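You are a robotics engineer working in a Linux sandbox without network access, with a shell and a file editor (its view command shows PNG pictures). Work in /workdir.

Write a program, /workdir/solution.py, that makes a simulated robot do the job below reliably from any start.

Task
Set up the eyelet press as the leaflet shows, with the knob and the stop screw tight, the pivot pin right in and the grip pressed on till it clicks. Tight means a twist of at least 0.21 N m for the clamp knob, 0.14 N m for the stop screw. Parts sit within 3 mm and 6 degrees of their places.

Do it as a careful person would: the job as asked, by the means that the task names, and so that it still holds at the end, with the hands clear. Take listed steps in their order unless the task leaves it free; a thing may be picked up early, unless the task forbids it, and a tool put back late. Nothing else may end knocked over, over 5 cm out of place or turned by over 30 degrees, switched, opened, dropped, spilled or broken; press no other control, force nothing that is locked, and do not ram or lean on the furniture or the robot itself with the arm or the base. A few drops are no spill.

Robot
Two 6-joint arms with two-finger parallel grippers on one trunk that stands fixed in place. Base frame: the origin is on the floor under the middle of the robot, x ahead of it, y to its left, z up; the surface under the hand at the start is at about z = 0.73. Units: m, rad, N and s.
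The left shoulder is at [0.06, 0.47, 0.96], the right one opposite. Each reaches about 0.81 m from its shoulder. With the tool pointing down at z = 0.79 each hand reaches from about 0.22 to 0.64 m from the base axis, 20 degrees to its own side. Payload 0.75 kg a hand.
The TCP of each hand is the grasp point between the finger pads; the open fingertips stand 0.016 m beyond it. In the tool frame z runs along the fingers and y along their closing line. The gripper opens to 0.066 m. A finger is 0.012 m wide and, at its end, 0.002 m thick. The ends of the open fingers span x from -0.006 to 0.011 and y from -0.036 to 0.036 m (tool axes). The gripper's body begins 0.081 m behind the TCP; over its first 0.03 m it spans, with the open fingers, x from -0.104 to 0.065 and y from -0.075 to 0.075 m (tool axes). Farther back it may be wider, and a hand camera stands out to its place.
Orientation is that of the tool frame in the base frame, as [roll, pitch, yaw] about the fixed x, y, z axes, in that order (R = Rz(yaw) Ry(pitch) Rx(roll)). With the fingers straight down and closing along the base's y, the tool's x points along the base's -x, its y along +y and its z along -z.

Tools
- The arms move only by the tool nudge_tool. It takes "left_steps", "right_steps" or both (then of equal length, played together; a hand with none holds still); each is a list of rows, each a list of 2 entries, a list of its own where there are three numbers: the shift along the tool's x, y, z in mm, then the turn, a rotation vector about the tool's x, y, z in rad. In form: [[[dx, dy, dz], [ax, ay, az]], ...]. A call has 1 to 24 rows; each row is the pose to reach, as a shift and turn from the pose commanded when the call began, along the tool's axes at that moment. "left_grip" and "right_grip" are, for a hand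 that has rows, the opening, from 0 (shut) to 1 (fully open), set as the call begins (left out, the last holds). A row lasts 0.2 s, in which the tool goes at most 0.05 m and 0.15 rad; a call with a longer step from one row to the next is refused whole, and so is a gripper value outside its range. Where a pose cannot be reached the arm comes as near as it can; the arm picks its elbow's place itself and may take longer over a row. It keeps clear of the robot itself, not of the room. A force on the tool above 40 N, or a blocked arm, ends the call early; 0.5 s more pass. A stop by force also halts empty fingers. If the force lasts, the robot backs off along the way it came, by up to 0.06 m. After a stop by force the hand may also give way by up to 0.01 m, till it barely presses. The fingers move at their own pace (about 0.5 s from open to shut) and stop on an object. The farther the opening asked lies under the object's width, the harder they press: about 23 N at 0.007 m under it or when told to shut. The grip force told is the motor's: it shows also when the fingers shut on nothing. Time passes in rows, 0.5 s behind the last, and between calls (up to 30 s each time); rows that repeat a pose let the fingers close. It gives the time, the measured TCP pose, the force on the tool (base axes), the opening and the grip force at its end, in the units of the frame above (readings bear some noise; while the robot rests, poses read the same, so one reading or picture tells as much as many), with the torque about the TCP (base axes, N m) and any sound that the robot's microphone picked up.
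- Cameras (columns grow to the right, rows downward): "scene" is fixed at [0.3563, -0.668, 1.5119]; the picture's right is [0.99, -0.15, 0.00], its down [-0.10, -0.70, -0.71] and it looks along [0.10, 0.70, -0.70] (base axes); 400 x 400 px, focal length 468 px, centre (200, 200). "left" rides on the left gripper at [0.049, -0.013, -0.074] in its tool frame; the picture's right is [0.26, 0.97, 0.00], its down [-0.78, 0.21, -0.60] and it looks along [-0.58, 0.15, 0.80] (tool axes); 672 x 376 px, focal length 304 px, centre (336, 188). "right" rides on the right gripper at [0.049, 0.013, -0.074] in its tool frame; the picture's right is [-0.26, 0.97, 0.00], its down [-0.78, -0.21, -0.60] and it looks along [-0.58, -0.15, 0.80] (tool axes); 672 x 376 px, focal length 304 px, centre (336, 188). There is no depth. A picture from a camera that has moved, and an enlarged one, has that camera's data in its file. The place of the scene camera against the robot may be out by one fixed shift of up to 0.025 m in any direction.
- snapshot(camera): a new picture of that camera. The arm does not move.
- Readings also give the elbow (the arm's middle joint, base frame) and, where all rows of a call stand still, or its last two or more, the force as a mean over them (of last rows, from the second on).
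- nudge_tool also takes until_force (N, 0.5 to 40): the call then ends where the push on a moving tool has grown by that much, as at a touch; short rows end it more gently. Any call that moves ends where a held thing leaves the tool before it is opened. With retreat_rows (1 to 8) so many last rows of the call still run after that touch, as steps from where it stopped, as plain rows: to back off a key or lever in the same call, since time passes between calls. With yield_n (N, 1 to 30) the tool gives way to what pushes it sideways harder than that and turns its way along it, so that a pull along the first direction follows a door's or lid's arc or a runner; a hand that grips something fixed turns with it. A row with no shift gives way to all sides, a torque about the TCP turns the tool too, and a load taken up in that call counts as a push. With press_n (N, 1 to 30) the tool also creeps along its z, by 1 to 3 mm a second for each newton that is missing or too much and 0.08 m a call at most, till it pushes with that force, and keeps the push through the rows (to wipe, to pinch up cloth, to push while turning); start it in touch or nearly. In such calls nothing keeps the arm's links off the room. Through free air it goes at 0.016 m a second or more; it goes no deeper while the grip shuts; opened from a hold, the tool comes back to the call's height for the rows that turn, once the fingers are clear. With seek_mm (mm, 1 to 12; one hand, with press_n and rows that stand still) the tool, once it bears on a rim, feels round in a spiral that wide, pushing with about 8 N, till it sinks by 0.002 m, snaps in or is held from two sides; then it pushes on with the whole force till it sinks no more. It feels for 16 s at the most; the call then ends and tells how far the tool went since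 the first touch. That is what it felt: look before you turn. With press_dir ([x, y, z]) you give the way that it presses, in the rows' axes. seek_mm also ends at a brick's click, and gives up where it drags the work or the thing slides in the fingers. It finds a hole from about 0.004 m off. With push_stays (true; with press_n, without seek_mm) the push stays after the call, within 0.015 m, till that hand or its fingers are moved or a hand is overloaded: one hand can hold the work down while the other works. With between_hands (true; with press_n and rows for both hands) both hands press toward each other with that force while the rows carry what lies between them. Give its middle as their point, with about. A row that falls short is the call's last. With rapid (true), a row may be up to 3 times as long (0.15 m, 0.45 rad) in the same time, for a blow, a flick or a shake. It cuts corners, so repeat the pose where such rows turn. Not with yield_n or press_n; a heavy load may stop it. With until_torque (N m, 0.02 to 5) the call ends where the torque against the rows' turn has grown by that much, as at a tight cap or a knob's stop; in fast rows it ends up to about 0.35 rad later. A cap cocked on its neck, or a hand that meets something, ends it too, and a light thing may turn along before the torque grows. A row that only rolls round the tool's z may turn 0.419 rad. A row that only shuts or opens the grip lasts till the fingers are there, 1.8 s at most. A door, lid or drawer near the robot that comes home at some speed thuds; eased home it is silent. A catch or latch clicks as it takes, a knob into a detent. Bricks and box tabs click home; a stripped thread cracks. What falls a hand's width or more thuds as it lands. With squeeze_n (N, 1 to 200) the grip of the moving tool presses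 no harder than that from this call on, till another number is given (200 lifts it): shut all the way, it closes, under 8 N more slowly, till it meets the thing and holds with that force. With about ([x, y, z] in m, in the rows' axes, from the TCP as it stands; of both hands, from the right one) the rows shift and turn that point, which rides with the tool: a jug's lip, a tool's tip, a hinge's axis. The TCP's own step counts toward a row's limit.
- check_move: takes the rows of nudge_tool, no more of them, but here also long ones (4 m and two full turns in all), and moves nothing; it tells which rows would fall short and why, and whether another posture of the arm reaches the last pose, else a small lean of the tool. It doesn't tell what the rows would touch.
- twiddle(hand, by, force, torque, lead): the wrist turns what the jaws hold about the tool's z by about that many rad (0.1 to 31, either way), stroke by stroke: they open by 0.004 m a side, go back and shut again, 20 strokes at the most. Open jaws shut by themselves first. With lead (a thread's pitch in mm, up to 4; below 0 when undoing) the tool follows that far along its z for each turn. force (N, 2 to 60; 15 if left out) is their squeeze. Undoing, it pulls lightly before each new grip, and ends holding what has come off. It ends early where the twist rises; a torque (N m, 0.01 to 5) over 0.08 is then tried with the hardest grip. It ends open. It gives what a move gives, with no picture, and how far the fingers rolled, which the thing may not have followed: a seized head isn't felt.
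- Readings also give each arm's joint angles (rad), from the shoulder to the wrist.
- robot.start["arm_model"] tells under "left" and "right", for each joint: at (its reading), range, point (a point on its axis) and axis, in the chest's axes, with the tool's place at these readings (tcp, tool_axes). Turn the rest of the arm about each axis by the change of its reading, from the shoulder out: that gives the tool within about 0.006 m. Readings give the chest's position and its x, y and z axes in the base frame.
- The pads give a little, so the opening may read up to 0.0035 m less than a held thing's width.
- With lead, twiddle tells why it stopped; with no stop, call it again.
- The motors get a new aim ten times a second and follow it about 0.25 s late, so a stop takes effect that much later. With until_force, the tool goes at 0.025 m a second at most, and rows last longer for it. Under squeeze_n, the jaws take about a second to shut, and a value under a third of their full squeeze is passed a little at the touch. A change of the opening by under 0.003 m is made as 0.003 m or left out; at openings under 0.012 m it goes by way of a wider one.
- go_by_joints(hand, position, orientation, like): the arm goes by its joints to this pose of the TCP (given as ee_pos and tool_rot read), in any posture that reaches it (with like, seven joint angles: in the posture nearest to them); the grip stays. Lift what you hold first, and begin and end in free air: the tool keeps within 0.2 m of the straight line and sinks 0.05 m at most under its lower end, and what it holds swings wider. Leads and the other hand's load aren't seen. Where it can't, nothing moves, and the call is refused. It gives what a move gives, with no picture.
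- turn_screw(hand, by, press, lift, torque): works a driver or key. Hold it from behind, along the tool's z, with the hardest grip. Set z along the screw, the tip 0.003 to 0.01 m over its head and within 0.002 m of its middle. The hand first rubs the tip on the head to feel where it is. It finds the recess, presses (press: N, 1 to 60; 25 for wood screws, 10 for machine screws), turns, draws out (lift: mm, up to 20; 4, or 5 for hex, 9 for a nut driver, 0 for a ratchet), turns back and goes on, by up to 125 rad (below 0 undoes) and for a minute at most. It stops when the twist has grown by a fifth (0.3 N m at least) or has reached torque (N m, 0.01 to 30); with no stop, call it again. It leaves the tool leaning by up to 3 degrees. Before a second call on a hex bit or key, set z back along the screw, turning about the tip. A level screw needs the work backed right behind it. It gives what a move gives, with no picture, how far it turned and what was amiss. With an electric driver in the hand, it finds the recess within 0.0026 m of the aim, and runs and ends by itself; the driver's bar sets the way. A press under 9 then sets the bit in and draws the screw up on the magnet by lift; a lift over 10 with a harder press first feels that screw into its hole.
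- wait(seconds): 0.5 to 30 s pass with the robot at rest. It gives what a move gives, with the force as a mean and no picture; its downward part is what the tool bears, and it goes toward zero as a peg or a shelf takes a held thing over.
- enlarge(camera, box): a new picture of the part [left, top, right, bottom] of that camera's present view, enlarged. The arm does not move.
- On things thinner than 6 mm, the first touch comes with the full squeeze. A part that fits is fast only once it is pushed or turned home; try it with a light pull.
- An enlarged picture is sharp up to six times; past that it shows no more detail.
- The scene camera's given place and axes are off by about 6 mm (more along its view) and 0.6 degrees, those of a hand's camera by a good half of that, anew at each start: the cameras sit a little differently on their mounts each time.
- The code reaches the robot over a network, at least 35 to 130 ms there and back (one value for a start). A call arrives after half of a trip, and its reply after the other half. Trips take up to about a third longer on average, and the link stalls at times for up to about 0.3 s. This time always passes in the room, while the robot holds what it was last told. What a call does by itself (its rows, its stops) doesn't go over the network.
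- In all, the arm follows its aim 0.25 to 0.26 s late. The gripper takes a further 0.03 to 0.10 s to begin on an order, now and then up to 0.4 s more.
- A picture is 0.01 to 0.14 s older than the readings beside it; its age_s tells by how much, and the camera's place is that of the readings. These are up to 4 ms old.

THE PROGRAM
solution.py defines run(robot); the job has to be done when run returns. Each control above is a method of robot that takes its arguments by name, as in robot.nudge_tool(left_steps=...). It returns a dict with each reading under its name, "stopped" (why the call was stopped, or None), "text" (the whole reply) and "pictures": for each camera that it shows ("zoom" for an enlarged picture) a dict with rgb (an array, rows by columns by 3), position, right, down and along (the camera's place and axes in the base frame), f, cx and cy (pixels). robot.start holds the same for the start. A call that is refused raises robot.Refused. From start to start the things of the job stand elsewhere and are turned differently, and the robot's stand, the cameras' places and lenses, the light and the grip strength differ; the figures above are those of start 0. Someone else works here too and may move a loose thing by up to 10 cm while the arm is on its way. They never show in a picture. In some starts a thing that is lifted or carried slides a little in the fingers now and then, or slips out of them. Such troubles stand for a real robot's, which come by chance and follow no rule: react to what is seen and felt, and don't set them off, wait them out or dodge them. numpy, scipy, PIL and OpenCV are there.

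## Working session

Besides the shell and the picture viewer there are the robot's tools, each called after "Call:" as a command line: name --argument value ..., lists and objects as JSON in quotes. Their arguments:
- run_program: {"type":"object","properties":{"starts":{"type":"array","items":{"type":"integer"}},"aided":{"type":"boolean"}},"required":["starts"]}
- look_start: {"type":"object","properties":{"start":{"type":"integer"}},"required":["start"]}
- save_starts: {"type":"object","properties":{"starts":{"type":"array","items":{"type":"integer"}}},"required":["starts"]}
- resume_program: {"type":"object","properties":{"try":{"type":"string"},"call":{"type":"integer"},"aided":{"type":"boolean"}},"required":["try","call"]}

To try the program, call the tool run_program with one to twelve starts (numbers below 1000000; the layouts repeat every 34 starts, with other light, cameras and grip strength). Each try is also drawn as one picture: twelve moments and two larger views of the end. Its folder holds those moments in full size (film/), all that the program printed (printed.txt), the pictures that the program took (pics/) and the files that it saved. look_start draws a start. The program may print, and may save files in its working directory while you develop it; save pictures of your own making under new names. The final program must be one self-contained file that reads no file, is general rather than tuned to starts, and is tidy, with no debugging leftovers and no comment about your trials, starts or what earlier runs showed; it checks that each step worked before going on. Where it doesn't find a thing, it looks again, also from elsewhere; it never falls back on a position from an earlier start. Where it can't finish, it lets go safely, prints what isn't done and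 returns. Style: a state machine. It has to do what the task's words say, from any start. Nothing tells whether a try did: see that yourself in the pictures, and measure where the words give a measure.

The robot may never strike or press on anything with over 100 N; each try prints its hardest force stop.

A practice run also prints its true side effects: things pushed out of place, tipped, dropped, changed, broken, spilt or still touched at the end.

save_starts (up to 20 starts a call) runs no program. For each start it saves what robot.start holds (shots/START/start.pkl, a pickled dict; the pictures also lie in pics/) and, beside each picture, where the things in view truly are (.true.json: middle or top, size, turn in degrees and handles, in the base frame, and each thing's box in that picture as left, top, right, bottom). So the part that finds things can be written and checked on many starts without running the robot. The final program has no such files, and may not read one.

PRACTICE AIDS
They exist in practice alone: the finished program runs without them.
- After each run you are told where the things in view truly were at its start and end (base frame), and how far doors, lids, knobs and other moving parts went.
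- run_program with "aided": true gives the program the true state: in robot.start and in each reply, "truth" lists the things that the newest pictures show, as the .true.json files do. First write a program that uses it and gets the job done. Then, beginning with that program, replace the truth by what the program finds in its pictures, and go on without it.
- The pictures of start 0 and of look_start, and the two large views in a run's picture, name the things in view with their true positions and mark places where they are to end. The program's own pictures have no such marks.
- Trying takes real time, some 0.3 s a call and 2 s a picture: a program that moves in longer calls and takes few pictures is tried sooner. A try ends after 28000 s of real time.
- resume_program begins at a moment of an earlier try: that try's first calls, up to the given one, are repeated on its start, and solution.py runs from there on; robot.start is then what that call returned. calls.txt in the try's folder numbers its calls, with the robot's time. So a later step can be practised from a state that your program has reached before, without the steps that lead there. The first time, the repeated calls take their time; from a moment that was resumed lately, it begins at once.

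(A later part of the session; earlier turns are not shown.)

```bash
cd /workdir && cat src/l_fit.py src/m_secure.py src/n_job.py
```

```text
# ------------------------------------------------------------------- fitting

COARSE_TO_FINE = (14, 8, 5, 3, 2, 1.5)
BLOCKED = 0.0028


class Fitter(Handler):
    """Brings parts into their seats."""

    def __init__(self, robot):
        super().__init__(robot)
        self.drift, self.drift_doubt = np.zeros(3), np.eye(3)

    def target(self, stance, distance, frame=None):
        """The tool's pose that holds the part so far before its seat."""
        name = self.held[stance.hand][0]
        place = SEATS[name].before(self.frame(name) if frame is None else frame, distance)
        return shifted(self.carried(stance.hand, place, stance.T), self.drift)

    def misfit(self, hand):
        """How far the held part is from its seat: along its way in, and across it."""
        name, G = self.held[hand]
        frame, seat = self.frame(name), SEATS[name]
        way, place = frame[:3, :3] @ seat.way, shifted(frame @ seat.T, self.drift)
        d = gap(matched(name, self.arms[hand].tool() @ G, place), place)[0]
        return d @ way, d - way * (d @ way)

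    def fit_near(self, eye, view, name, T, point):
        """Fits a thing whose turn is known well in an enlarged picture; gives a point's shift and its covariance."""
        prior, others = pinned(spread(0.0015, 0.006), T, point), self.screens(eye, [name])
        fit = max((fit_edges(SHAPES[name], T, [view], prior, others, widths) for widths in (COARSE_TO_FINE, COARSE_TO_FINE[2:])), key=merit)
        ray = unit(point - view.T[:3, 3])
        cover = fit.doubt(point, 0.006) + np.outer(ray, ray) * 0.0005 ** 2 + np.eye(3) * 0.0001 ** 2
        shift = apply(fit.T @ inv(T), point) - point
        note("  near", eye, name, merit(fit), fit.count, shift @ self.calibration.press[:3, :3] / MM, np.sqrt(np.diag(cover)) / MM)
        show("near_" + name, view, [(SHAPES[name], fit.T)], others)
        return (shift, cover) if merit(fit) > 0.4 and view.inside(view.project(point)[0]) else (np.zeros(3), np.eye(3))

    def sight_seat(self, hand, eye):
        """Sees a held part and its seat in one picture, and so learns how far the arm's readings drift from the truth."""
        name, G = self.held[hand]
        seat, frame = SEATS[name], self.frame(name)
        mouth, tip = seat.before(frame, seat.rim)[:3, 3], matched(name, self.arms[hand].tool() @ G, frame @ seat.T)[:3, 3]
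        centre = middle(name, self.arms[hand].tool() @ G)
        view = self.look(eye, (mouth + centre) / 2, max(0.036, norm(mouth - centre) / 2 + 0.02))
        if eye == hand:
            self.check_held(hand, view)
        elif not self.sight_press(eye, [self.look(eye), view]):
            return
        host, host_doubt = self.fit_near(eye, view, seat.host, self.things.get(seat.host, self.calibration.press), mouth)
        part, part_doubt = self.fit_near(eye, view, name, self.arms[hand].tool() @ self.held[hand][1], tip)
        gain = self.drift_doubt @ np.linalg.inv(self.drift_doubt + host_doubt + part_doubt)
        self.drift = self.drift + gain @ (host - part - self.drift)
        self.drift_doubt = self.drift_doubt - gain @ self.drift_doubt + np.eye(3) * 0.0002 ** 2
        note("drift", self.drift @ frame[:3, :3] / MM, "off", -self.misfit(hand)[1] @ frame[:3, :3] / MM)

    def watch(self, hand):
        """Brings the other hand's camera to where it sees the held part's way in from another side."""
        name, other = self.held[hand][0], OTHER[hand]
        mouth = SEATS[name].before(self.frame(name), SEATS[name].entry + 0.004)[:3, 3]
        side = unit((SHOULDER[other] - mouth) * (1, 1, 0)) + 0.6 * EZ
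        return other == self.steadying or self.visit(other, mouth, 0.17, side, without=[name], room=0.03)

    def push(self, stance, distance, force=0.0):
        """Moves the held part toward a place on its way in, leaning on it with a force; tells how far from its seat it is then."""
        name = self.held[stance.hand][0]
        way = self.frame(name)[:3, :3] @ SEATS[name].way
        self.arms[stance.hand].line(self.target(stance, distance), free=False, pace=0.004, push=way * force)
        along, across = self.misfit(stance.hand)
        note("step", distance / MM, force, along / MM, -across @ self.calibration.press[:3, :3] / MM)
        self.check_grip(stance.hand)
        if along < distance + BLOCKED:
            self.drift = self.drift - 0.3 * across
        return along

    def advance(self, stance):
        """Moves a lined-up part in by steps, a little harder where it sticks; tells how far from its seat it came to rest."""
        name = self.held[stance.hand][0]
        last = SEATS[name].release - 0.002
        first = max(SEATS[name].rim - 0.0045, last)
        for distance in np.linspace(first, last, math.ceil((first - last) / 0.009) + 1):
            along, allowed = self.push(stance, distance), max(distance, last + 0.0017) + BLOCKED
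            if along > allowed and name not in ("spring", "lever"):
                along = self.push(stance, distance, 4)
            if along > allowed:
                break
        return along

    def insert(self, stance):
        """Lines a held part up by sight and moves it in; where it meets the rim, it is drawn back and lined up anew."""
        hand, arm, name = stance.hand, self.arms[stance.hand], self.held[stance.hand][0]
        seat, watched = SEATS[name], None
        self.drift, self.drift_doubt, arm.heard = np.zeros(3), np.eye(3) * 0.001 ** 2, ""
        self.park(OTHER[hand])
        self.travel(hand, inverse(hand, shifted(stance.T, stance.place.exits[-1])))
        self.sight_press(hand, [self.look(hand)])
        self.check_held(hand)
        arm.line(self.target(stance, seat.entry))
        self.way_out[hand] = (stance.T, stance.place.exits[0], stance.opening)
        for attempt in range(10):
            self.sight_seat(hand, hand)
            if watched is None and (attempt or np.trace(self.drift_doubt) > 0.0015 ** 2):
                watched = self.watch(hand)
            if watched:
                self.sight_seat(hand, OTHER[hand])
            self.drift = self.drift + self.rng.normal(size=3) * 0.0001 * max(attempt - 3, 0)
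            arm.settle(self.target(stance, seat.entry), self.held[hand][1][:3, 3], 0.0009, 3)
            along = self.advance(stance)
            if along < seat.release + 0.0025:
                return
            arm.line(shifted(arm.tool(), self.frame(name)[:3, :3] @ seat.way * (along - seat.entry)), free=False, pace=0.006)
        raise Trouble("the " + name + " does not go in")


# ------------------------------------------------------ checking and securing

TWISTS = {"knob": 0.21, "screw": 0.14}
SQUEEZES = {"knob": 30, "screw": 24}
PITCH, THREAD = 0.001, 0.0061


class Finisher(Fitter):
    """Checks parts that are in their seats, and drives them home."""

    def shortfall(self, name):
        """How far a part in its seat still has to go."""
        return (SEATS[name].T[:3, 3] - apply(inv(self.frame(name)), self.things[name][:3, 3])) @ SEATS[name].way

    def fit_seated(self, hand, name, views):
        """Fits a part on the line of its way in; tells whether it is there, and straight."""
        shape, seat, frame, others = SHAPES[name], SEATS[name], self.frame(name), self.screens(hand, [name])
        turn = (0.005, 0.005, 0.015) if name == "shoe" else (0.03, 0.03, 0.6 if name in SPINS else 0.03)
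        prior = spread(0.0003 if name == "lever" else 0.0008 + 0.004 * np.abs(seat.way), turn, frame[:3, :3])
        rough = views[-1].crop(middle(name, frame @ seat.T), shape.radius + 0.025, 2200)
        distances = (0,) if name == "lever" else (0, 0.003, 0.006, 0.009, self.shortfall(name))
        starts = [seat.before(frame, d) @ pose(rot(EZ * a * DEG)) for d in distances for a in SPINS.get(name, (0,))]
        fits = [(fit_edges(shape, T, [rough], prior, others, (4, 3, 2), most=300), T) for T in starts]
        fit, start = max(fits, key=lambda pair: pair[0].support)
        fit = fit_edges(shape, fit.T, views, prior, others, (3, 2, 1.3), start)
        off = gap(frame @ seat.T, fit.T)[0] @ frame[:3, :3]
        there = merit(fit) > 0.42 and norm(np.cross(off, seat.way)) < 0.003 and norm(swing(start[:3, 2], fit.T[:3, 2])) < 6 * DEG
        note("seated", name, merit(fit), fit.count, off / MM, swing(start[:3, 2], fit.T[:3, 2]) / DEG, colour_share(name, fit.T, views[-1], self.neutral[hand]))
        show("seated_" + name, views[-1], [(shape, fit.T)], others)
        if there:
            self.things[name] = fit.T
        return there

    def measure(self, name, hand):
        """Sees a part and the press in the same pictures, from other sides if need be; tells whether it is in its seat."""
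        seat = SEATS[name]
        place, way = self.frame(name) @ seat.T, self.frame(name)[:3, :3] @ seat.way * (1, 1, 0)
        spot = apply(place, (-0.05, 0, 0.012) if name == "shoe" else EZ * PINCHES[name][0][0] * MM)
        for eye in [eye for eye in (hand, OTHER[hand], hand) if eye != self.steadying]:
            side = unit((SHOULDER[eye] - spot) * (1, 1, 0)) + 0.7 * EZ + self.rng.normal(size=3) * 0.1
            self.park(OTHER[eye])
            if self.visit(eye, spot, 0.18 + SHAPES[name].radius / 2, side - 0.8 * way * (side @ way), without=SEATS, room=0.025):
                views = [self.look(eye), self.look(eye, middle(name, place), SHAPES[name].radius + 0.025)]
                if self.sight_press(eye, views) and all(self.fit_seated(eye, n, views) for n in (seat.host, name) if n in SEATS):
                    return True
        return False

    def stroke(self, sweep, height, squeeze):
        """Grips a head, turns it through a sweep, opens and turns back; tells the turns made and the twist felt at their end."""
        hand, arm = sweep[0].hand, self.arms[sweep[0].hand]
        path = arm.postures([shifted(stance.T, EZ * height) for stance in sweep])
        arm.opening = 0
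        arm.follow(path[1:], pace=1, free=False, push=-EZ, squeeze_n=squeeze)
        reached = int(np.argmin([norm(q - arm.angles()) for q in path]))
        twist = (arm.reply[hand + "_torque"] + np.cross(gap(sweep[0].place.P, arm.tool())[0], arm.reply[hand + "_ft_force"]))[2]
        note("stroke", height / MM, reached, len(path) - 1, arm.width / MM, twist, arm.reply[hand + "_torque"][2], arm.reply[hand + "_ft_force"])
        if abs(arm.width - sweep[0].hold.width) > 0.005:
            raise Trouble("the fingers missed the head that they were to turn")
        arm.opening = sweep[0].opening
        arm.follow(path[max(reached - 1, 0)::-1], pace=1, squeeze_n=200)
        return reached / (len(path) - 1) * (len(sweep) - 1) * NOTCH / 360, twist

    def tighten(self, name):
        """Runs a thread down with a grip that slips before it strips; tells whether the twist grew by as much as is asked."""
        sweep = best_sweep(name, self.calibration.press @ SEATS[name].T, self.spaces(name))
        if not sweep:
            raise Trouble("there is no way to turn the " + name)
        hand, arm, height = sweep[0].hand, self.arms[sweep[0].hand], self.shortfall(name)
        height = THREAD if height > THREAD - 0.002 else height
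        T = shifted(sweep[0].T, EZ * height)
        self.park(OTHER[hand])
        self.withdraw(hand)
        arm.opening = sweep[0].opening = sweep[0].hold.width + 0.012
        self.travel(hand, inverse(hand, shifted(T, -T[:3, 2] * 0.04)))
        self.sight_press(hand, [self.look(hand)])
        self.way_out[hand] = (T, -T[:3, 2] * 0.04, arm.opening)
        arm.settle(T, PINCH, 0.001)
        loose, felt = [0.1], 0
        while height > (-0.3 if felt > 1 else -1.5) * PITCH:
            turns, twist = self.stroke(sweep, max(height, 0), 22 if height > PITCH else SQUEEZES[name])
            height -= max(turns, 0.05) * PITCH
            if height > PITCH:
                loose.append(twist)
            else:
                felt += twist - np.median(loose) > TWISTS[name]
        self.withdraw(hand)
        return felt > 0

    def poke(self, name, forces):
        """Presses a part home with shut fingertips, harder and harder; tells whether it clicked."""
        stance = best_poke(name, self.things[name], self.spaces(name))
        if stance is None:
            raise Trouble("there is no way to press on the " + name)
        hand, arm, out = stance.hand, self.arms[stance.hand], stance.place.exits[0]
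        self.park(OTHER[hand])
        self.withdraw(hand)
        arm.opening = 0
        self.travel(hand, inverse(hand, shifted(stance.T, out)))
        self.way_out[hand] = (stance.T, out, 0)
        arm.settle(shifted(stance.T, unit(out) * 0.003), limit=0.001)
        T, arm.heard = shifted(stance.T, -unit(out) * self.shortfall(name)), ""
        aim = T
        for force in forces:
            stopped = arm.line(aim, free=False, pace=0.003, push=-unit(out) * force)
            stray = gap(arm.tool(), T)[0]
            note("poke", force, -stray @ self.calibration.press[:3, :3] / MM, np.array(arm.reply[hand + "_ft_force"]) @ self.calibration.press[:3, :3])
            if stopped or arm.clicked() or norm(stray) > 0.007:
                break
            aim = shifted(aim, stray - unit(out) * (stray @ unit(out)))
        arm.relax()
        self.withdraw(hand)
        return arm.clicked()


# ------------------------------------------------------------------- the job

# The forces with which a part is pushed home while it is held, and afterwards with the fingertips.
PUSHES = {"shoe": (3,), "pin": (4,), "grip": (4, 8, 11, 14)}
POKES = {"shoe": (1.5, 3), "pin": (2, 5, 9), "grip": range(4, 35, 3)}


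class Job(Finisher):
    """The state machine: each state does one step and gives the state that follows."""

    def __init__(self, robot):
        super().__init__(robot)
        self.part, self.moving, self.hand, self.stances = "shoe", None, "left", {}
        self.secured, self.checked, self.doubtful, self.unwanted = set(), set(), set(), set()
        self.calibrated, self.reviewed = False, False
        self.searches, self.troubles = collections.Counter(), collections.Counter()

    def run(self):
        state = self.calibrating
        while state:
            note("STATE", state.__name__, self.part)
            try:
                state = state()
            except Exception as trouble:
                note("TROUBLE", trouble, "" if isinstance(trouble, Trouble) else traceback.format_exc())
                self.troubles[self.part] += 1
                state = self.recovering
                if self.troubles[self.part] > 12:
                    print("Giving up:", trouble)
                    state = self.finishing

    def calibrating(self):
        for hand in HANDS:
            self.park(OTHER[hand])
            self.find_press(hand)
            self.things = {"clutter": pose(None, MIDDLE), "backdrop": self.calibration.press}
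            self.calibrate(hand)
        self.calibrated = True
        return self.choosing

    def missing(self):
        """The things that are to be looked for: all for a while, and the part that is due until it is found."""
        return [name for name in BOARDS[::-1] + tuple(SEATS) if name not in self.things and not self.holder(name)
                and (self.searches[name] < 2 or name in (self.part, MATES.get(self.part)))]

    def choosing(self):
        """Goes through the parts in the leaflet's order, and at the end checks them all once more."""
        due = [name for name in SEATS if name not in self.checked]
        if not due and not self.reviewed:
            self.checked, self.reviewed = set(), True
            return self.choosing
        if not due:
            return self.finishing
        self.part = "pin" if self.steadying else due[0]
        if self.part in self.placed:
            return self.checking
        if self.missing():
            self.unwanted = set(SEATS)
        self.unwanted = {name for name in self.unwanted if self.holder(name)}
        if self.unwanted:
            return self.unloading
        if self.missing():
            return self.searching
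        self.things.pop("clutter", None)
        return self.fetching

    def searching(self):
        names = self.missing()
        name = names[0]
        names = [name] if name in BOARDS else names
        centre = self.last_seen.get(name, apply(self.calibration.press, (-0.05, -0.25 if name == "rest" else 0.24, 0)))
        spread_by = (0.07 if name in self.last_seen else 0.17) * (1 + self.searches[name])
        self.survey(names, centre, spread_by)
        for name in names:
            self.searches[name] = 0 if name in self.things else self.searches[name] + 1
        if self.searches[names[0]]:
            self.troubles[self.part] += 2 * (names[0] in (self.part, MATES.get(self.part)))
            raise Trouble("the " + names[0] + " was not found")
        return self.choosing

    def next_moves(self):
        """The part to handle now and its stances. The pin has to be in hand before the lever goes to its seat."""
        if self.part != "lever":
            return self.plan_past_others(self.part)
        if self.holder("pin"):
            chain = self.plan("pin")
            return self.plan_past_others("lever") if len(chain) == 1 else ("pin", chain)
        name, chain = self.plan_past_others("lever")
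        return self.plan_past_others("pin") if name == "lever" and 0 < len(chain) < 3 else (name, chain)

    def fetching(self):
        """Makes the next move toward holding the part that is due before its seat."""
        self.moving, chain = self.next_moves()
        note("PLAN", self.moving, " | ".join("%s c%.1f+%.1f t%.0f" % (s.hand[0], s.cost, s.hold.cost, math.acos(min(1, -s.T[2, 2])) / DEG) for s in chain))
        if not chain:
            self.unwanted, self.booked = set(SEATS), {}
            raise Trouble("there is no way to handle the " + self.moving)
        self.hand, self.stances[self.moving] = chain[0].hand, chain[0]
        if chain[0].place.seated:
            return self.inserting
        if self.holder(self.moving):
            self.put(chain[0])
        else:
            self.take(self.moving, chain[0])
            self.unwanted = set() if chain[-1].place.seated else {self.moving}
        return self.choosing

    def unloading(self):
        """Lays a held part on a clear spot of the bench."""
        self.steadying, self.moving = None, max(self.unwanted)
        hand = self.holder(self.moving)
        self.withdraw(hand)
        for drop in (0, 0.003, 0.008):
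            if chain := self.plan(self.moving, aside=True, drop=drop):
                self.put(chain[0])
                break
        self.free(hand)
        return self.choosing

    def inserting(self):
        self.insert(self.stances[self.part])
        if self.part != "lever":
            return self.releasing
        self.steadying = self.hand
        self.arms[self.hand].relax()
        return self.choosing

    def releasing(self):
        """Pushes the part home, if it is one that is pushed, and lets go of it."""
        arm, stance = self.arms[self.hand], self.stances[self.part]
        for force in PUSHES.get(self.part, ()):
            if not arm.clicked():
                self.push(stance, 0, force)
        self.placed.add(self.part)
        self.secured = self.secured | {self.part} if arm.clicked() and self.part == "grip" else self.secured - {self.part}
        self.let_go(stance)
        return self.checking

    def checking(self):
        """Looks whether the part sits as it should, and decides what it still needs."""
        name = self.part
        if not self.measure(name, self.hand):
            self.placed.remove(name)
            self.forget(name)
            raise Trouble("the " + name + " is not in its seat")
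        if name not in self.secured:
            if name in TWISTS:
                return self.tightening
            if name == "grip" or name in POKES and self.shortfall(name) > 0.0007:
                return self.pressing
        if self.shortfall(name) > (0.0012 if name in TWISTS else 0.0022):
            self.secured.discard(name)
            self.placed -= {name} - set(TWISTS) - set(POKES)
            raise Trouble("the " + name + " is not right in")
        self.checked.add(name)
        if name == "die" and "knob" not in self.placed and self.shortfall("shoe") > 0.0007:
            self.checked.remove("shoe")
            self.secured.discard("shoe")
        if self.steadying:
            self.part, self.hand, self.steadying = "lever", self.steadying, None
            return self.releasing
        return self.choosing

    def tightening(self):
        """Tightens a thread, and once more if the joints' friction hid the twist the first time."""
        if self.tighten(self.part):
            self.doubtful.discard(self.part)
        elif self.part not in self.doubtful:
            self.doubtful.add(self.part)
            return self.checking
        self.secured |= {self.part, SEATS[self.part].host}
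        return self.checking

    def pressing(self):
        if not self.poke(self.part, POKES[self.part]) and self.part == "grip":
            raise Trouble("the grip has not clicked")
        self.secured.add(self.part)
        return self.checking

    def recovering(self):
        """Finds out what the hands still hold and gets them clear; the part that gave trouble will be taken up afresh."""
        for hand, (name, G) in list(self.held.items()):
            self.arms[hand].grip(0)
            if self.arms[hand].width < EMPTY:
                along, across = self.misfit(hand)
                self.things[name] = self.arms[hand].tool() @ self.held.pop(hand)[1]
                if name == self.part != "lever" and along < SEATS[name].entry + 0.003 and norm(across) < 0.004:
                    self.placed.add(name)
                else:
                    self.forget(name)
        if self.steadying and not (self.holder("lever") and "pin" in self.placed):
            self.steadying, self.unwanted = None, set(MATES)
        self.unwanted.add(self.moving)
        for hand in set(HANDS) - {self.steadying}:
            self.withdraw(hand)
        return self.choosing if self.calibrated else self.calibrating

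    def finishing(self):
        """Lays down what the hands still hold, takes them clear of the press and reports."""
        self.steadying = None
        for hand in HANDS:
            try:
                self.free(hand)
                self.park(hand)
            except Exception as trouble:
                print("The", hand, "hand could not be parked:", trouble)
        due = [name for name in SEATS if name not in self.checked - self.doubtful]
        print("Not fitted, or not confirmed: " + ", ".join(due) if due else "The press is set up.")
```

```bash
cd /workdir && cat src/i_sight.py
```

```text
# ----------------------------------------------------------------- looking

MIDDLE = np.array([0.46, 0.02, BENCH_Z])


def camera_pose(picture):
    axes = np.c_[picture["right"], picture["down"], picture["along"]]
    return pose(Rotation.from_matrix(axes).as_matrix(), picture["position"])


def nearer_hand(point):
    return "left" if point[1] > 0 else "right"


class Cell:
    """The two arms, and what is known about the things before them."""

    def __init__(self, robot):
        self.robot, self.calibration = robot, Calibration()
        self.arms = {hand: Arm(robot, hand, self.calibration) for hand in HANDS}
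        self.things, self.certainty, self.held, self.neutral = {}, {}, {}, {}
        self.rng, self.dead_ends, self.steadying, self.way_out = np.random.default_rng(0), [], None, {}

    def obstacles(self, without=()):
        known = dict(self.things)
        if self.calibration.press is None:
            known["unknown"] = pose(None, MIDDLE)
        else:
            known["press"] = self.calibration.press
        return [(SHAPES[name], T) for name, T in known.items() if name not in without]

    def held_points(self, hand):
        if hand not in self.held:
            return None
        name, T = self.held[hand]
        return apply(T, SHAPES[name].P[::len(SHAPES[name].P) // 120])

    def body(self, hand):
        return body_balls(hand, self.arms[hand].angles(), self.arms[hand].width, self.held_points(hand))

    def space(self, hand):
        width = self.arms[hand].width if hand in self.held else max(self.arms[hand].width, self.arms[hand].opening)
        return Space(hand, self.obstacles(), width, self.held_points(hand), self.body(OTHER[hand]))

    def withdraw(self, hand):
        """Goes what is left of the straight way out of a tight spot, with the fingers open unless they carry a part."""
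        if hand in self.way_out:
            arm, (T, shift, opening) = self.arms[hand], self.way_out.pop(hand)
            if hand not in self.held and arm.told < opening:
                arm.relax()
                arm.grip(opening)
            left = norm(shift) - gap(T, arm.tool())[0] @ unit(shift)
            if left > 0.004:
                arm.line(shifted(arm.tool(), unit(shift) * left), pace=0.01, free=False)

    def travel(self, hand, q, margin=0.025):
        """Takes an arm to a posture through free space."""
        self.withdraw(hand)
        path = None if q is None else self.space(hand).route(self.arms[hand].angles(), q, margin)
        if path is None:
            raise Trouble("the " + hand + " arm finds no free way")
        self.arms[hand].follow(path)

    def waiting(self, hand):
        """A posture out of the other arm's way; a hand that carries something stays low over the bench."""
        for z, x in itertools.product((0.08, 0.12, 0.18) * (hand in self.held), (-0.08, -0.02, -0.14)):
            spot = apply(self.calibration.press, (x, -0.27 * SIDE[hand], z))
            q = inverse(hand, pose(tool_axes(heading(spot - SHOULDER[hand]), 0.15), spot))
            if comfortable(q) and self.space(hand).room(q) > 0.025:
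                return q
        return PARKED

    def park(self, hand):
        if hand != self.steadying and norm(self.arms[hand].angles() - self.waiting(hand)) > 0.2:
            self.travel(hand, self.waiting(hand))

    def look(self, hand, point=None, radius=0.05):
        """A picture from a hand's camera, enlarged round a point if one is given."""
        arm = self.arms[hand]
        if point is None:
            picture = self.robot.snapshot(camera=hand)["pictures"][hand]
        else:
            lens = self.robot.start["pictures"][hand]
            size, c = np.array(lens["rgb"].shape[1::-1]), apply(inv(arm.camera()), point)
            depth = max(c[2], 0.02)
            span = np.rint(size * np.clip(2 * radius * lens["f"] / depth / size[1], 1 / 6, 1))
            corner = np.clip(np.rint(np.array([lens["cx"], lens["cy"]]) + lens["f"] * c[:2] / depth - span / 2), 0, size - span)
            picture = self.robot.enlarge(camera=hand, box=np.r_[corner, corner + span].astype(int).tolist())["pictures"]["zoom"]
        arm.read_pose(camera_pose(picture) @ inv(CAMERA[hand]))
        return View(picture, arm.camera(), [(jaws_shape(arm.width), inv(self.calibration.mount[hand]))])

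    def screens(self, hand, without=()):
        """Everything that may stand between a hand's camera and what it looks at."""
        other = self.arms[OTHER[hand]]
        held = [(SHAPES[name], self.arms[h].tool() @ T) for h, (name, T) in self.held.items() if name not in without]
        solid = self.obstacles(tuple(without) + ("unknown", "clutter", "backdrop"))
        return solid + held + [(jaws_shape(other.width), other.tool()), (SHAPES["palm"], other.tool())]

    def vantage(self, hand, point, distance, side=EZ, firmness=3.0, without=(), room=0.035):
        """A posture from which the hand's camera sees a point, as nearly as may be from that side."""
        mount, here, options = self.calibration.mount[hand], self.arms[hand].angles(), []
        gaze = unit((0.5 * SIDE[hand], -0.3, 1) if hand in self.held else (0, -0.22, 1))
        for _ in range(1500):
            R = tool_axes(heading(point - SHOULDER[hand]) + self.rng.uniform(-1.7, 1.7), self.rng.uniform(-0.6, 1.6))
            R = R @ rot(EZ * self.rng.normal() * 0.8)
            sight, stretch = R @ mount[:3, :3] @ gaze, self.rng.uniform(-0.1, 0.9) ** 3
            q = inverse(hand, pose(R, point - R @ mount[:3, 3] - sight * distance * (1 + stretch)))
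            if comfortable(q, 0.05):
                options.append((firmness * norm(sight + unit(side)) + 2 * stretch + 0.25 * norm(q - here), q))
        space, screens = self.space(hand), self.screens(hand, without) + [STAND]
        around = point + np.vstack([np.eye(3), -np.eye(3)[:2]]) * 0.006
        for _, q in sorted(options, key=lambda option: option[0]):
            eye = (forward(hand, q) @ mount)[:3, 3]
            if space.room(q) > room and not any(s.hides(apply(inv(T), around), apply(inv(T), eye), 0).any() for s, T in screens):
                return q
        return None

    def visit(self, hand, *args, **options):
        """Takes a hand to a vantage, with empty fingers open so that they hide little; tells whether there was one."""
        self.withdraw(hand)
        if hand not in self.held:
            self.arms[hand].opening = OPEN
        q = self.vantage(hand, *args, **options)
        if q is not None:
            self.travel(hand, q)
        return q is not None

    def measure_mount(self, hand, views):
        """Finds where the camera sits on the hand from how it sees the fingers."""
        jaws = jaws_shape(self.arms[hand].width)
        views = [view.moved(CAMERA[hand], ()) for view in views]
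        starts = [pose(None, d) for d in itertools.product(np.arange(-10, 11, 2) * MM, repeat=3)]
        starts = best_of([(views[-1].match(jaws, T, blur=4), T) for T in starts], 8)
        fit = max((fit_edges(jaws, T, views[-2:], spread(0.008, 0.005), (), (7, 4, 2), UPRIGHT, 200) for T in starts),
                  key=lambda f: f.support)
        fit = fit_edges(jaws, fit.T, views, spread(0.008, 0.006), (), (2, 1.5, 1), UPRIGHT)
        if fit.support > 0.45:
            self.calibration.mount[hand] = inv(fit.T) @ CAMERA[hand]
            self.calibration.mount_seen[hand] = (self.calibration.mount[hand], spread(0.0003, 0.004))
        note("mount", hand, fit.support, fit.T[:3, 3] / MM)

    def search_press(self, hand, view):
        """Tries the press on each large blue patch of a picture."""
        press, fits = SHAPES["press"], [Fit(UPRIGHT)]
        _, red, yellow = tints(cv2.blur(view.rgb, (3, 3)), self.neutral[hand])
        for centre, _ in blobs((red < -0.2) & (yellow < -0.08), 250)[:3]:
            spot, guesses = view.on_level(centre, BENCH_Z + 0.045), []
            if norm(spot - MIDDLE) < 0.45:
                for yaw in np.arange(-64, 73, 8) * DEG:
                    R = rot(EZ * yaw)
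                    guesses.append(slid(view, press, pose(R, spot - R @ (-0.005, 0.025, 0.045)), 30))
                fits += [fit_edges(press, T, [view], spread(0.02, 0.08), (), (8, 6, 4, 3, 2, 1.5, 1), most=400)
                         for T in best_of(guesses, 5)]
        return max(fits, key=lambda f: f.support * min(1, f.count / 200))

    def sight_press(self, hand, views, rough=False):
        """Fits the press in pictures taken from one posture and so corrects the calibration and the pictures' pose."""
        arm, press, T = self.arms[hand], SHAPES["press"], self.calibration.press
        others = self.screens(hand, ["press"])
        fit = fit_edges(press, T, views[:1], spread(0.003, 0.012), others, (5, 3, 2), most=400)
        if rough or fit.support < 0.55:
            eye, axis = views[0].T[:3, 3], views[0].T[:3, 2]
            guesses = [slid(views[0], press, shifted(turned(T, axis * roll * DEG, eye), axis * depth), 55 if rough else 25, others, 2.5)
                       for roll in ((-7.5, -5, -2.5, 0, 2.5, 5, 7.5) if rough else (0,)) for depth in (-0.01, 0, 0.01)]
            fit = max([fit] + [fit_edges(press, G, views[:1], spread(0.02, 0.08), others, (8, 6, 4, 3, 2), most=400)
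                               for G in best_of(guesses, 4 if rough else 2)], key=lambda f: f.support)
        fit = fit_edges(press, fit.T, views, spread(0.005, 0.03), others, (2.5, 1.5, 1))
        good = fit.support > 0.5 and fit.count > 100
        note("press", hand, fit.support, fit.count, (apply(fit.T, (0, 0, 0.08)) - apply(T, (0, 0, 0.08))) / MM)
        show("press", views[0], [(press, fit.T)], others, not good)
        if good:
            self.calibration.add(hand, arm.q, views[0].T, fit)
            for view in views:
                view.T = arm.camera()
        return good

    def find_press(self, hand):
        """Looks down on the bench from high up until the press is made out."""
        views = []
        for x, y in ((0, 0), (0, -0.15), (0, 0.15), (-0.1, 0), (0.08, 0)):
            spot = MIDDLE + (x, y, 0) if self.calibration.press is None else self.calibration.press[:3, 3] + (x / 2, y / 2, 0)
            if self.visit(hand, spot, 0.44, (-0.35, -0.15 * SIDE[hand], 1), without=["press"]):
                views.append(self.look(hand))
                self.neutral[hand] = bench_colour(views[-1])
                self.measure_mount(hand, views[-2:])
                view = views[-1].moved(self.arms[hand].camera(), [(jaws_shape(OPEN), inv(self.calibration.mount[hand]))])
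                fit = self.search_press(hand, view)
                note("search", hand, fit.support, fit.count)
                show("search", view, [(SHAPES["press"], fit.T)])
                if fit.support > 0.52 and fit.count > 150:
                    self.calibration.add(hand, self.arms[hand].q, view.T, fit)
                    return
        raise Trouble("the press was not found")

    def calibrate(self, hand):
        """Views the press from several sides, from afar at first."""
        seen, views = 0, []
        for distance, side in ((0.4, (-0.8, 0.5, 1)), (0.36, (0, 0.6, 1)), (0.33, (-0.7, -0.3, 1)), (0.28, (-0.1, 0, 1)),
                               (0.26, (-0.2, 1.2, 1)), (0.24, (-1.2, 0.8, 1)), (0.24, (-1.1, -0.3, 1))):
            spot = apply(self.calibration.press, (-0.01, 0.01, 0.07))
            if self.visit(hand, spot, distance, np.multiply(side, (1, -SIDE[hand], 1)), without=["press"], room=0.045):
                views.append(self.look(hand))
                seen += self.sight_press(hand, views[-1:], rough=seen < 3)
        if seen < 4:
            raise Trouble("the " + hand + " camera does not make out the press")
        self.measure_mount(hand, views[-5:])
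        self.calibration.solve()

    def roam(self, centre, spread_by):
        """Yields hands and their pictures, each aimed at the part of the bench that has been seen least so far."""
        cells = np.array([(x, y, BENCH_Z + 0.018) for x in np.arange(0.16, 0.76, 0.02) for y in np.arange(-0.56, 0.62, 0.02)])
        local = apply(inv(self.calibration.press), cells)
        cells = cells[on_workplace(local) & (SHAPES["press"].distance(local) > 0)]
        want = np.exp(-0.5 * (np.linalg.norm((cells - centre)[:, :2], axis=1) / spread_by) ** 2)
        near = np.exp(-0.5 * (cdist(cells, cells) / 0.07) ** 2).astype(np.float32)
        while True:
            k = (near @ want).argmax()
            hand = nearer_hand(cells[k] + self.rng.uniform(-0.04, 0.04))
            self.park(OTHER[hand])
            away = unit((cells[k] - self.calibration.press[:3, 3]) * (1, 1, 0))
            want *= 1 - 0.3 * near[k]
            if self.visit(hand, cells[k], 0.34, EZ + 0.2 * away + self.rng.normal(size=3) * 0.15, without=SHAPES):
                view = self.look(hand)
                close = np.linalg.norm(cells - view.T[:3, 3], axis=1) < 0.47
                want[close & view.open_to(cells, self.screens(hand, self.things) + [STAND], 0.004)] *= 0.15
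                yield hand, view

    def record(self, name, fit):
        """Keeps a sight of a resting thing, joined with the last one and set down on what it lies on."""
        fit = Fit(fit.T, loosened(fit.info, 0.0003, 0.004), fit.support, fit.count)
        if name in self.things and name in self.certainty:
            fit = fused(fit, Fit(self.things[name], loosened(self.certainty[name], 0.001, 0.008)))
        T, centre = fit.T, middle(name, fit.T)
        for axis in T[:3, :3].T[::-1][:3 if name in ("shoe", "lever") + BOARDS else 1]:
            square = EZ * np.sign(axis[2]) if abs(axis[2]) > 0.7 else unit(axis * (1, 1, 0))
            turn = swing(axis, square)
            if norm(turn) < (8 * DEG if abs(axis[2]) > 0.7 and name in TURNED else 2 * DEG):
                T = turned(T, turn, centre)
                if abs(axis[2]) > 0.7:
                    break
        fall = floor_under(centre, self.obstacles([name])) - lowest(name, T)
        cover = np.linalg.inv(fit.info)
        if abs(fall) < 0.002 + min(2 * math.sqrt(cover[2, 2]), 0.004) or name in BOARDS:
            T = shifted(T, cover[:3, 2] / (cover[2, 2] + 0.0002 ** 2) * fall)
        note("record", name, merit(fit), middle(name, T) / MM, T[:3, 2], fall / MM)
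        self.things[name], self.certainty[name] = T, fit.info

    def credit(self, hand, name, fit, view):
        """The merit of a fit: less where things do not usually lie, none if it has the wrong colour or is inside another thing."""
        centre, low, others = middle(name, fit.T), lowest(name, fit.T), self.obstacles((name, "clutter", "backdrop"))
        share = colour_share(name, fit.T, view, self.neutral[hand])
        clash = name not in BOARDS and any(shape.distance(apply(inv(T), [centre]))[0] < 0 for shape, T in others
                                           if shape not in map(SHAPES.get, BOARDS))
        aloft = min(abs(low - BENCH_Z), abs(low - floor_under(centre, others))) > 0.0045 and name not in BOARDS + tuple(STOWED)
        beyond = SHAPES["backdrop"].distance(apply(inv(self.calibration.press), [centre]))[0] < 0
        note("try", name, merit(fit), fit.count, share, clash, aloft, beyond, centre / MM, (low - BENCH_Z) / MM)
        if clash or share < (0.2 if name == "pin" else 0.4) or not -0.016 < low - BENCH_Z < 0.045:
            return 0.0
        return merit(fit) - 0.08 * aloft - 0.08 * beyond - 0.03 * (name == "die")

    def leads(self, hand, view, name):
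        """Pixels of a picture where something that is not yet known might be that thing."""
        press, found = self.calibration.press, []
        if TINTS[name] is not STEEL:
            known = self.screens(hand, () if name in BOARDS else BOARDS + ("press",))
            mask = tinted(name, cv2.blur(view.rgb, (3, 3)), self.neutral[hand]) & ~view.fingers() & ~view.cover(known, 2)
            mask &= darker(view) if name in ("knob", "grip", "shoe") else True
            area = (SHAPES[name].radius * view.f / (view.T[2, 3] - BENCH_Z)) ** 2
            found = [uv for uv, size in blobs(mask, 0.12 * area, 5) if size < 6 * area]
        if TINTS[name] is STEEL or name in ("shoe", "knob"):
            found += list(oddities(view, self.screens(hand), press)[:5])
        spots = [view.on_level(uv, BENCH_Z + 0.015) for uv in found]
        return [spot for spot in spots if on_workplace(apply(inv(press), spot)) and norm(spot - view.T[:3, 3]) < 0.55][:7]

    def scan(self, hand, view, names):
        """Searches a picture for things, enlarging the small ones; gives (name, fit) pairs, the likeliest first."""
        others, enlarged, found = self.screens(hand), [], []
        for name in names:
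            radius = SHAPES[name].radius
            for spot in self.leads(hand, view, name):
                if sum(norm(spot - place) < 0.015 for tried, place in self.dead_ends if tried == name) > 1:
                    continue
                close = view if radius > 0.03 else next((v for place, v in enlarged if norm(place - spot) < 0.01), None)
                if close is None:
                    close = self.look(hand, spot, 0.045)
                    enlarged.append((spot, close))
                fit = recognise(name, close, close.project(spot)[0], min(radius, 0.09), others)
                show(name + "_try", close, [(SHAPES[name], fit.T)], others)
                credit = self.credit(hand, name, fit, close)
                if credit > 0.4:
                    found.append((credit, (name, fit)))
                if credit > 0.6:
                    break
                self.dead_ends.append((name, spot))
        return best_of(found, 12)

    def confirm(self, name, fit):
        """Goes to where a thing seemed to be and recognises it afresh."""
        shape, spot = SHAPES[name], middle(name, fit.T)
        hand = nearer_hand(spot)
        self.park(OTHER[hand])
        for _ in range(2):
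            side = EZ + (0.3 if name in BOARDS else 0.7) * unit((SHOULDER[hand] - spot) * (1, 1, 0))
            if not self.visit(hand, spot, 0.2 + 1.4 * shape.radius, side, without=BOARDS + ("shoe",)):
                return False
            view, others = self.look(hand, spot, shape.radius * 1.3 + 0.02), self.screens(hand)
            rivals = [n for n in next((kin for kin in (BOARDS, ("die", "knob")) if name in kin), [name]) if n not in self.things]
            fits = {n: recognise(n, view, view.project(spot)[0], 0.012 + shape.radius * 0.6, others, [fit.T] * (n == name))
                    for n in rivals}
            credit, name = max((self.credit(hand, n, fits[n], view), n) for n in rivals)
            fit, spot = fits[name], middle(name, fits[name].T)
            show(name + "_conf", view, [(SHAPES[name], fit.T)], others)
            if credit < 0.43:
                return False
            if credit > 0.54 and view.open_to(apply(fit.T, SHAPES[name].P[::20])).mean() > 0.75:
                self.record(name, fit)
                for part, (board, T) in STOWED.items():
                    if board == name:
                        self.things.setdefault(part, self.things[name] @ T)
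                return True
        return False

    def survey(self, names, centre, spread_by, views=14):
        """Looks about the bench, first round a centre, until the things are found; gives those that were not."""
        self.dead_ends = []
        pictures = itertools.islice(self.roam(centre, spread_by), views)
        while missing := [name for name in names if name not in self.things]:
            hand, view = next(pictures, (None, None))
            if view is None:
                break
            show("survey", view)
            for name, fit in self.scan(hand, view, missing):
                if name not in self.things:
                    self.confirm(name, fit)
        return missing

    def in_sight(self, hand, name):
        x, y, z = apply(inv(self.arms[hand].camera()), middle(name, self.things[name]))
        return abs(x) < 0.95 * z and abs(y) < 0.52 * z

    def sharpen(self, hand, name):
        """Looks closely at a resting thing; tells whether it is still about where it was."""
        shape, T, others = SHAPES[name], self.things[name], self.screens(hand, [name])
        view = self.look(hand, middle(name, T), shape.radius + 0.018)
        rough = view.crop(middle(name, T), shape.radius + 0.02, 2200)
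        starts = [T @ pose(rot(EZ * a * DEG)) for a in SPINS.get(name, (0,))]
        fits = []
        for start in starts + [slid(rough, shape, S, 18, others)[1] for S in starts]:
            start = fit_edges(shape, start, [rough], looseness(name, start, 0.003, 0.002, 0.03), others, (4, 3, 2), most=300).T
            fits.append(fit_edges(shape, start, [view], looseness(name, start, 0.003, 0.002, 0.03), others, (3, 2, 1.3)))
        fit = max(fits, key=lambda f: merit(f) - 5 * norm(middle(name, f.T) - middle(name, T)))
        if merit(fit) < 0.62 and not (name in STOWED and merit(fit) > 0.45):
            again = recognise(name, view, view.project(middle(name, T))[0], 0.02, others)
            if merit(again) > merit(fit) + 0.07 and self.credit(hand, name, again, view) > 0.5:
                fit = again
        show("sharp_" + name, view, [(shape, fit.T)], others)
        if merit(fit) > 0.42:
            self.record(name, fit)
        return merit(fit) > 0.42

    def inspect(self, hand, view=None):
        """Measures how a part sits in the fingers; tells whether it was made out there."""
        arm, (name, held) = self.arms[hand], self.held[hand]
        shape = SHAPES[name]
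        view = view or self.look(hand, middle(name, arm.tool() @ held), shape.radius + 0.014)
        tool, others = arm.tool(), self.screens(hand, [name])

        def refit(T, widths):
            prior = spread((0.003, 0.0006, 0.003), (0.03, 0.2, 0.03), tool[:3, :3])
            if name in SPINS:
                spin = np.r_[0, 0, 0, T[:3, 2]]
                prior = np.linalg.inv(np.linalg.inv(prior) + 0.4 * np.outer(spin, spin))
            return fit_edges(shape, T, [view], pinned(prior, T, apply(tool, PINCH)), others, widths, most=400)

        T = tool @ held
        fit = max((refit(T, widths) for widths in ((12, 7, 4, 2.5, 2), (4, 2.5, 2))), key=merit)
        if merit(fit) < 0.6:
            rough = view.crop(apply(tool, PINCH), 2 * shape.radius + 0.01, 2500)
            starts = [turned(T, tool[:3, 1] * a * DEG, apply(tool, PINCH)) for a in range(-90, 91, 5)]
            starts = best_of([slid(rough, shape, S, 20, others) for S in starts], 5)
            again = max((refit(S, (7, 4, 2.5, 2)) for S in starts), key=merit)
            fit = again if merit(again) > merit(fit) + 0.03 else fit
        now = inv(tool) @ fit.T
        note("inspect", name, merit(fit), fit.count, (middle(name, now) - middle(name, held)) / MM, swing(held[:3, 2], now[:3, 2]) / DEG, arm.width / MM)
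        show("held_" + name, view, [(shape, fit.T)], others)
        if merit(fit) > 0.35:
            self.held[hand], self.certainty[name] = (name, now), fit.info
        return merit(fit) > 0.35
```

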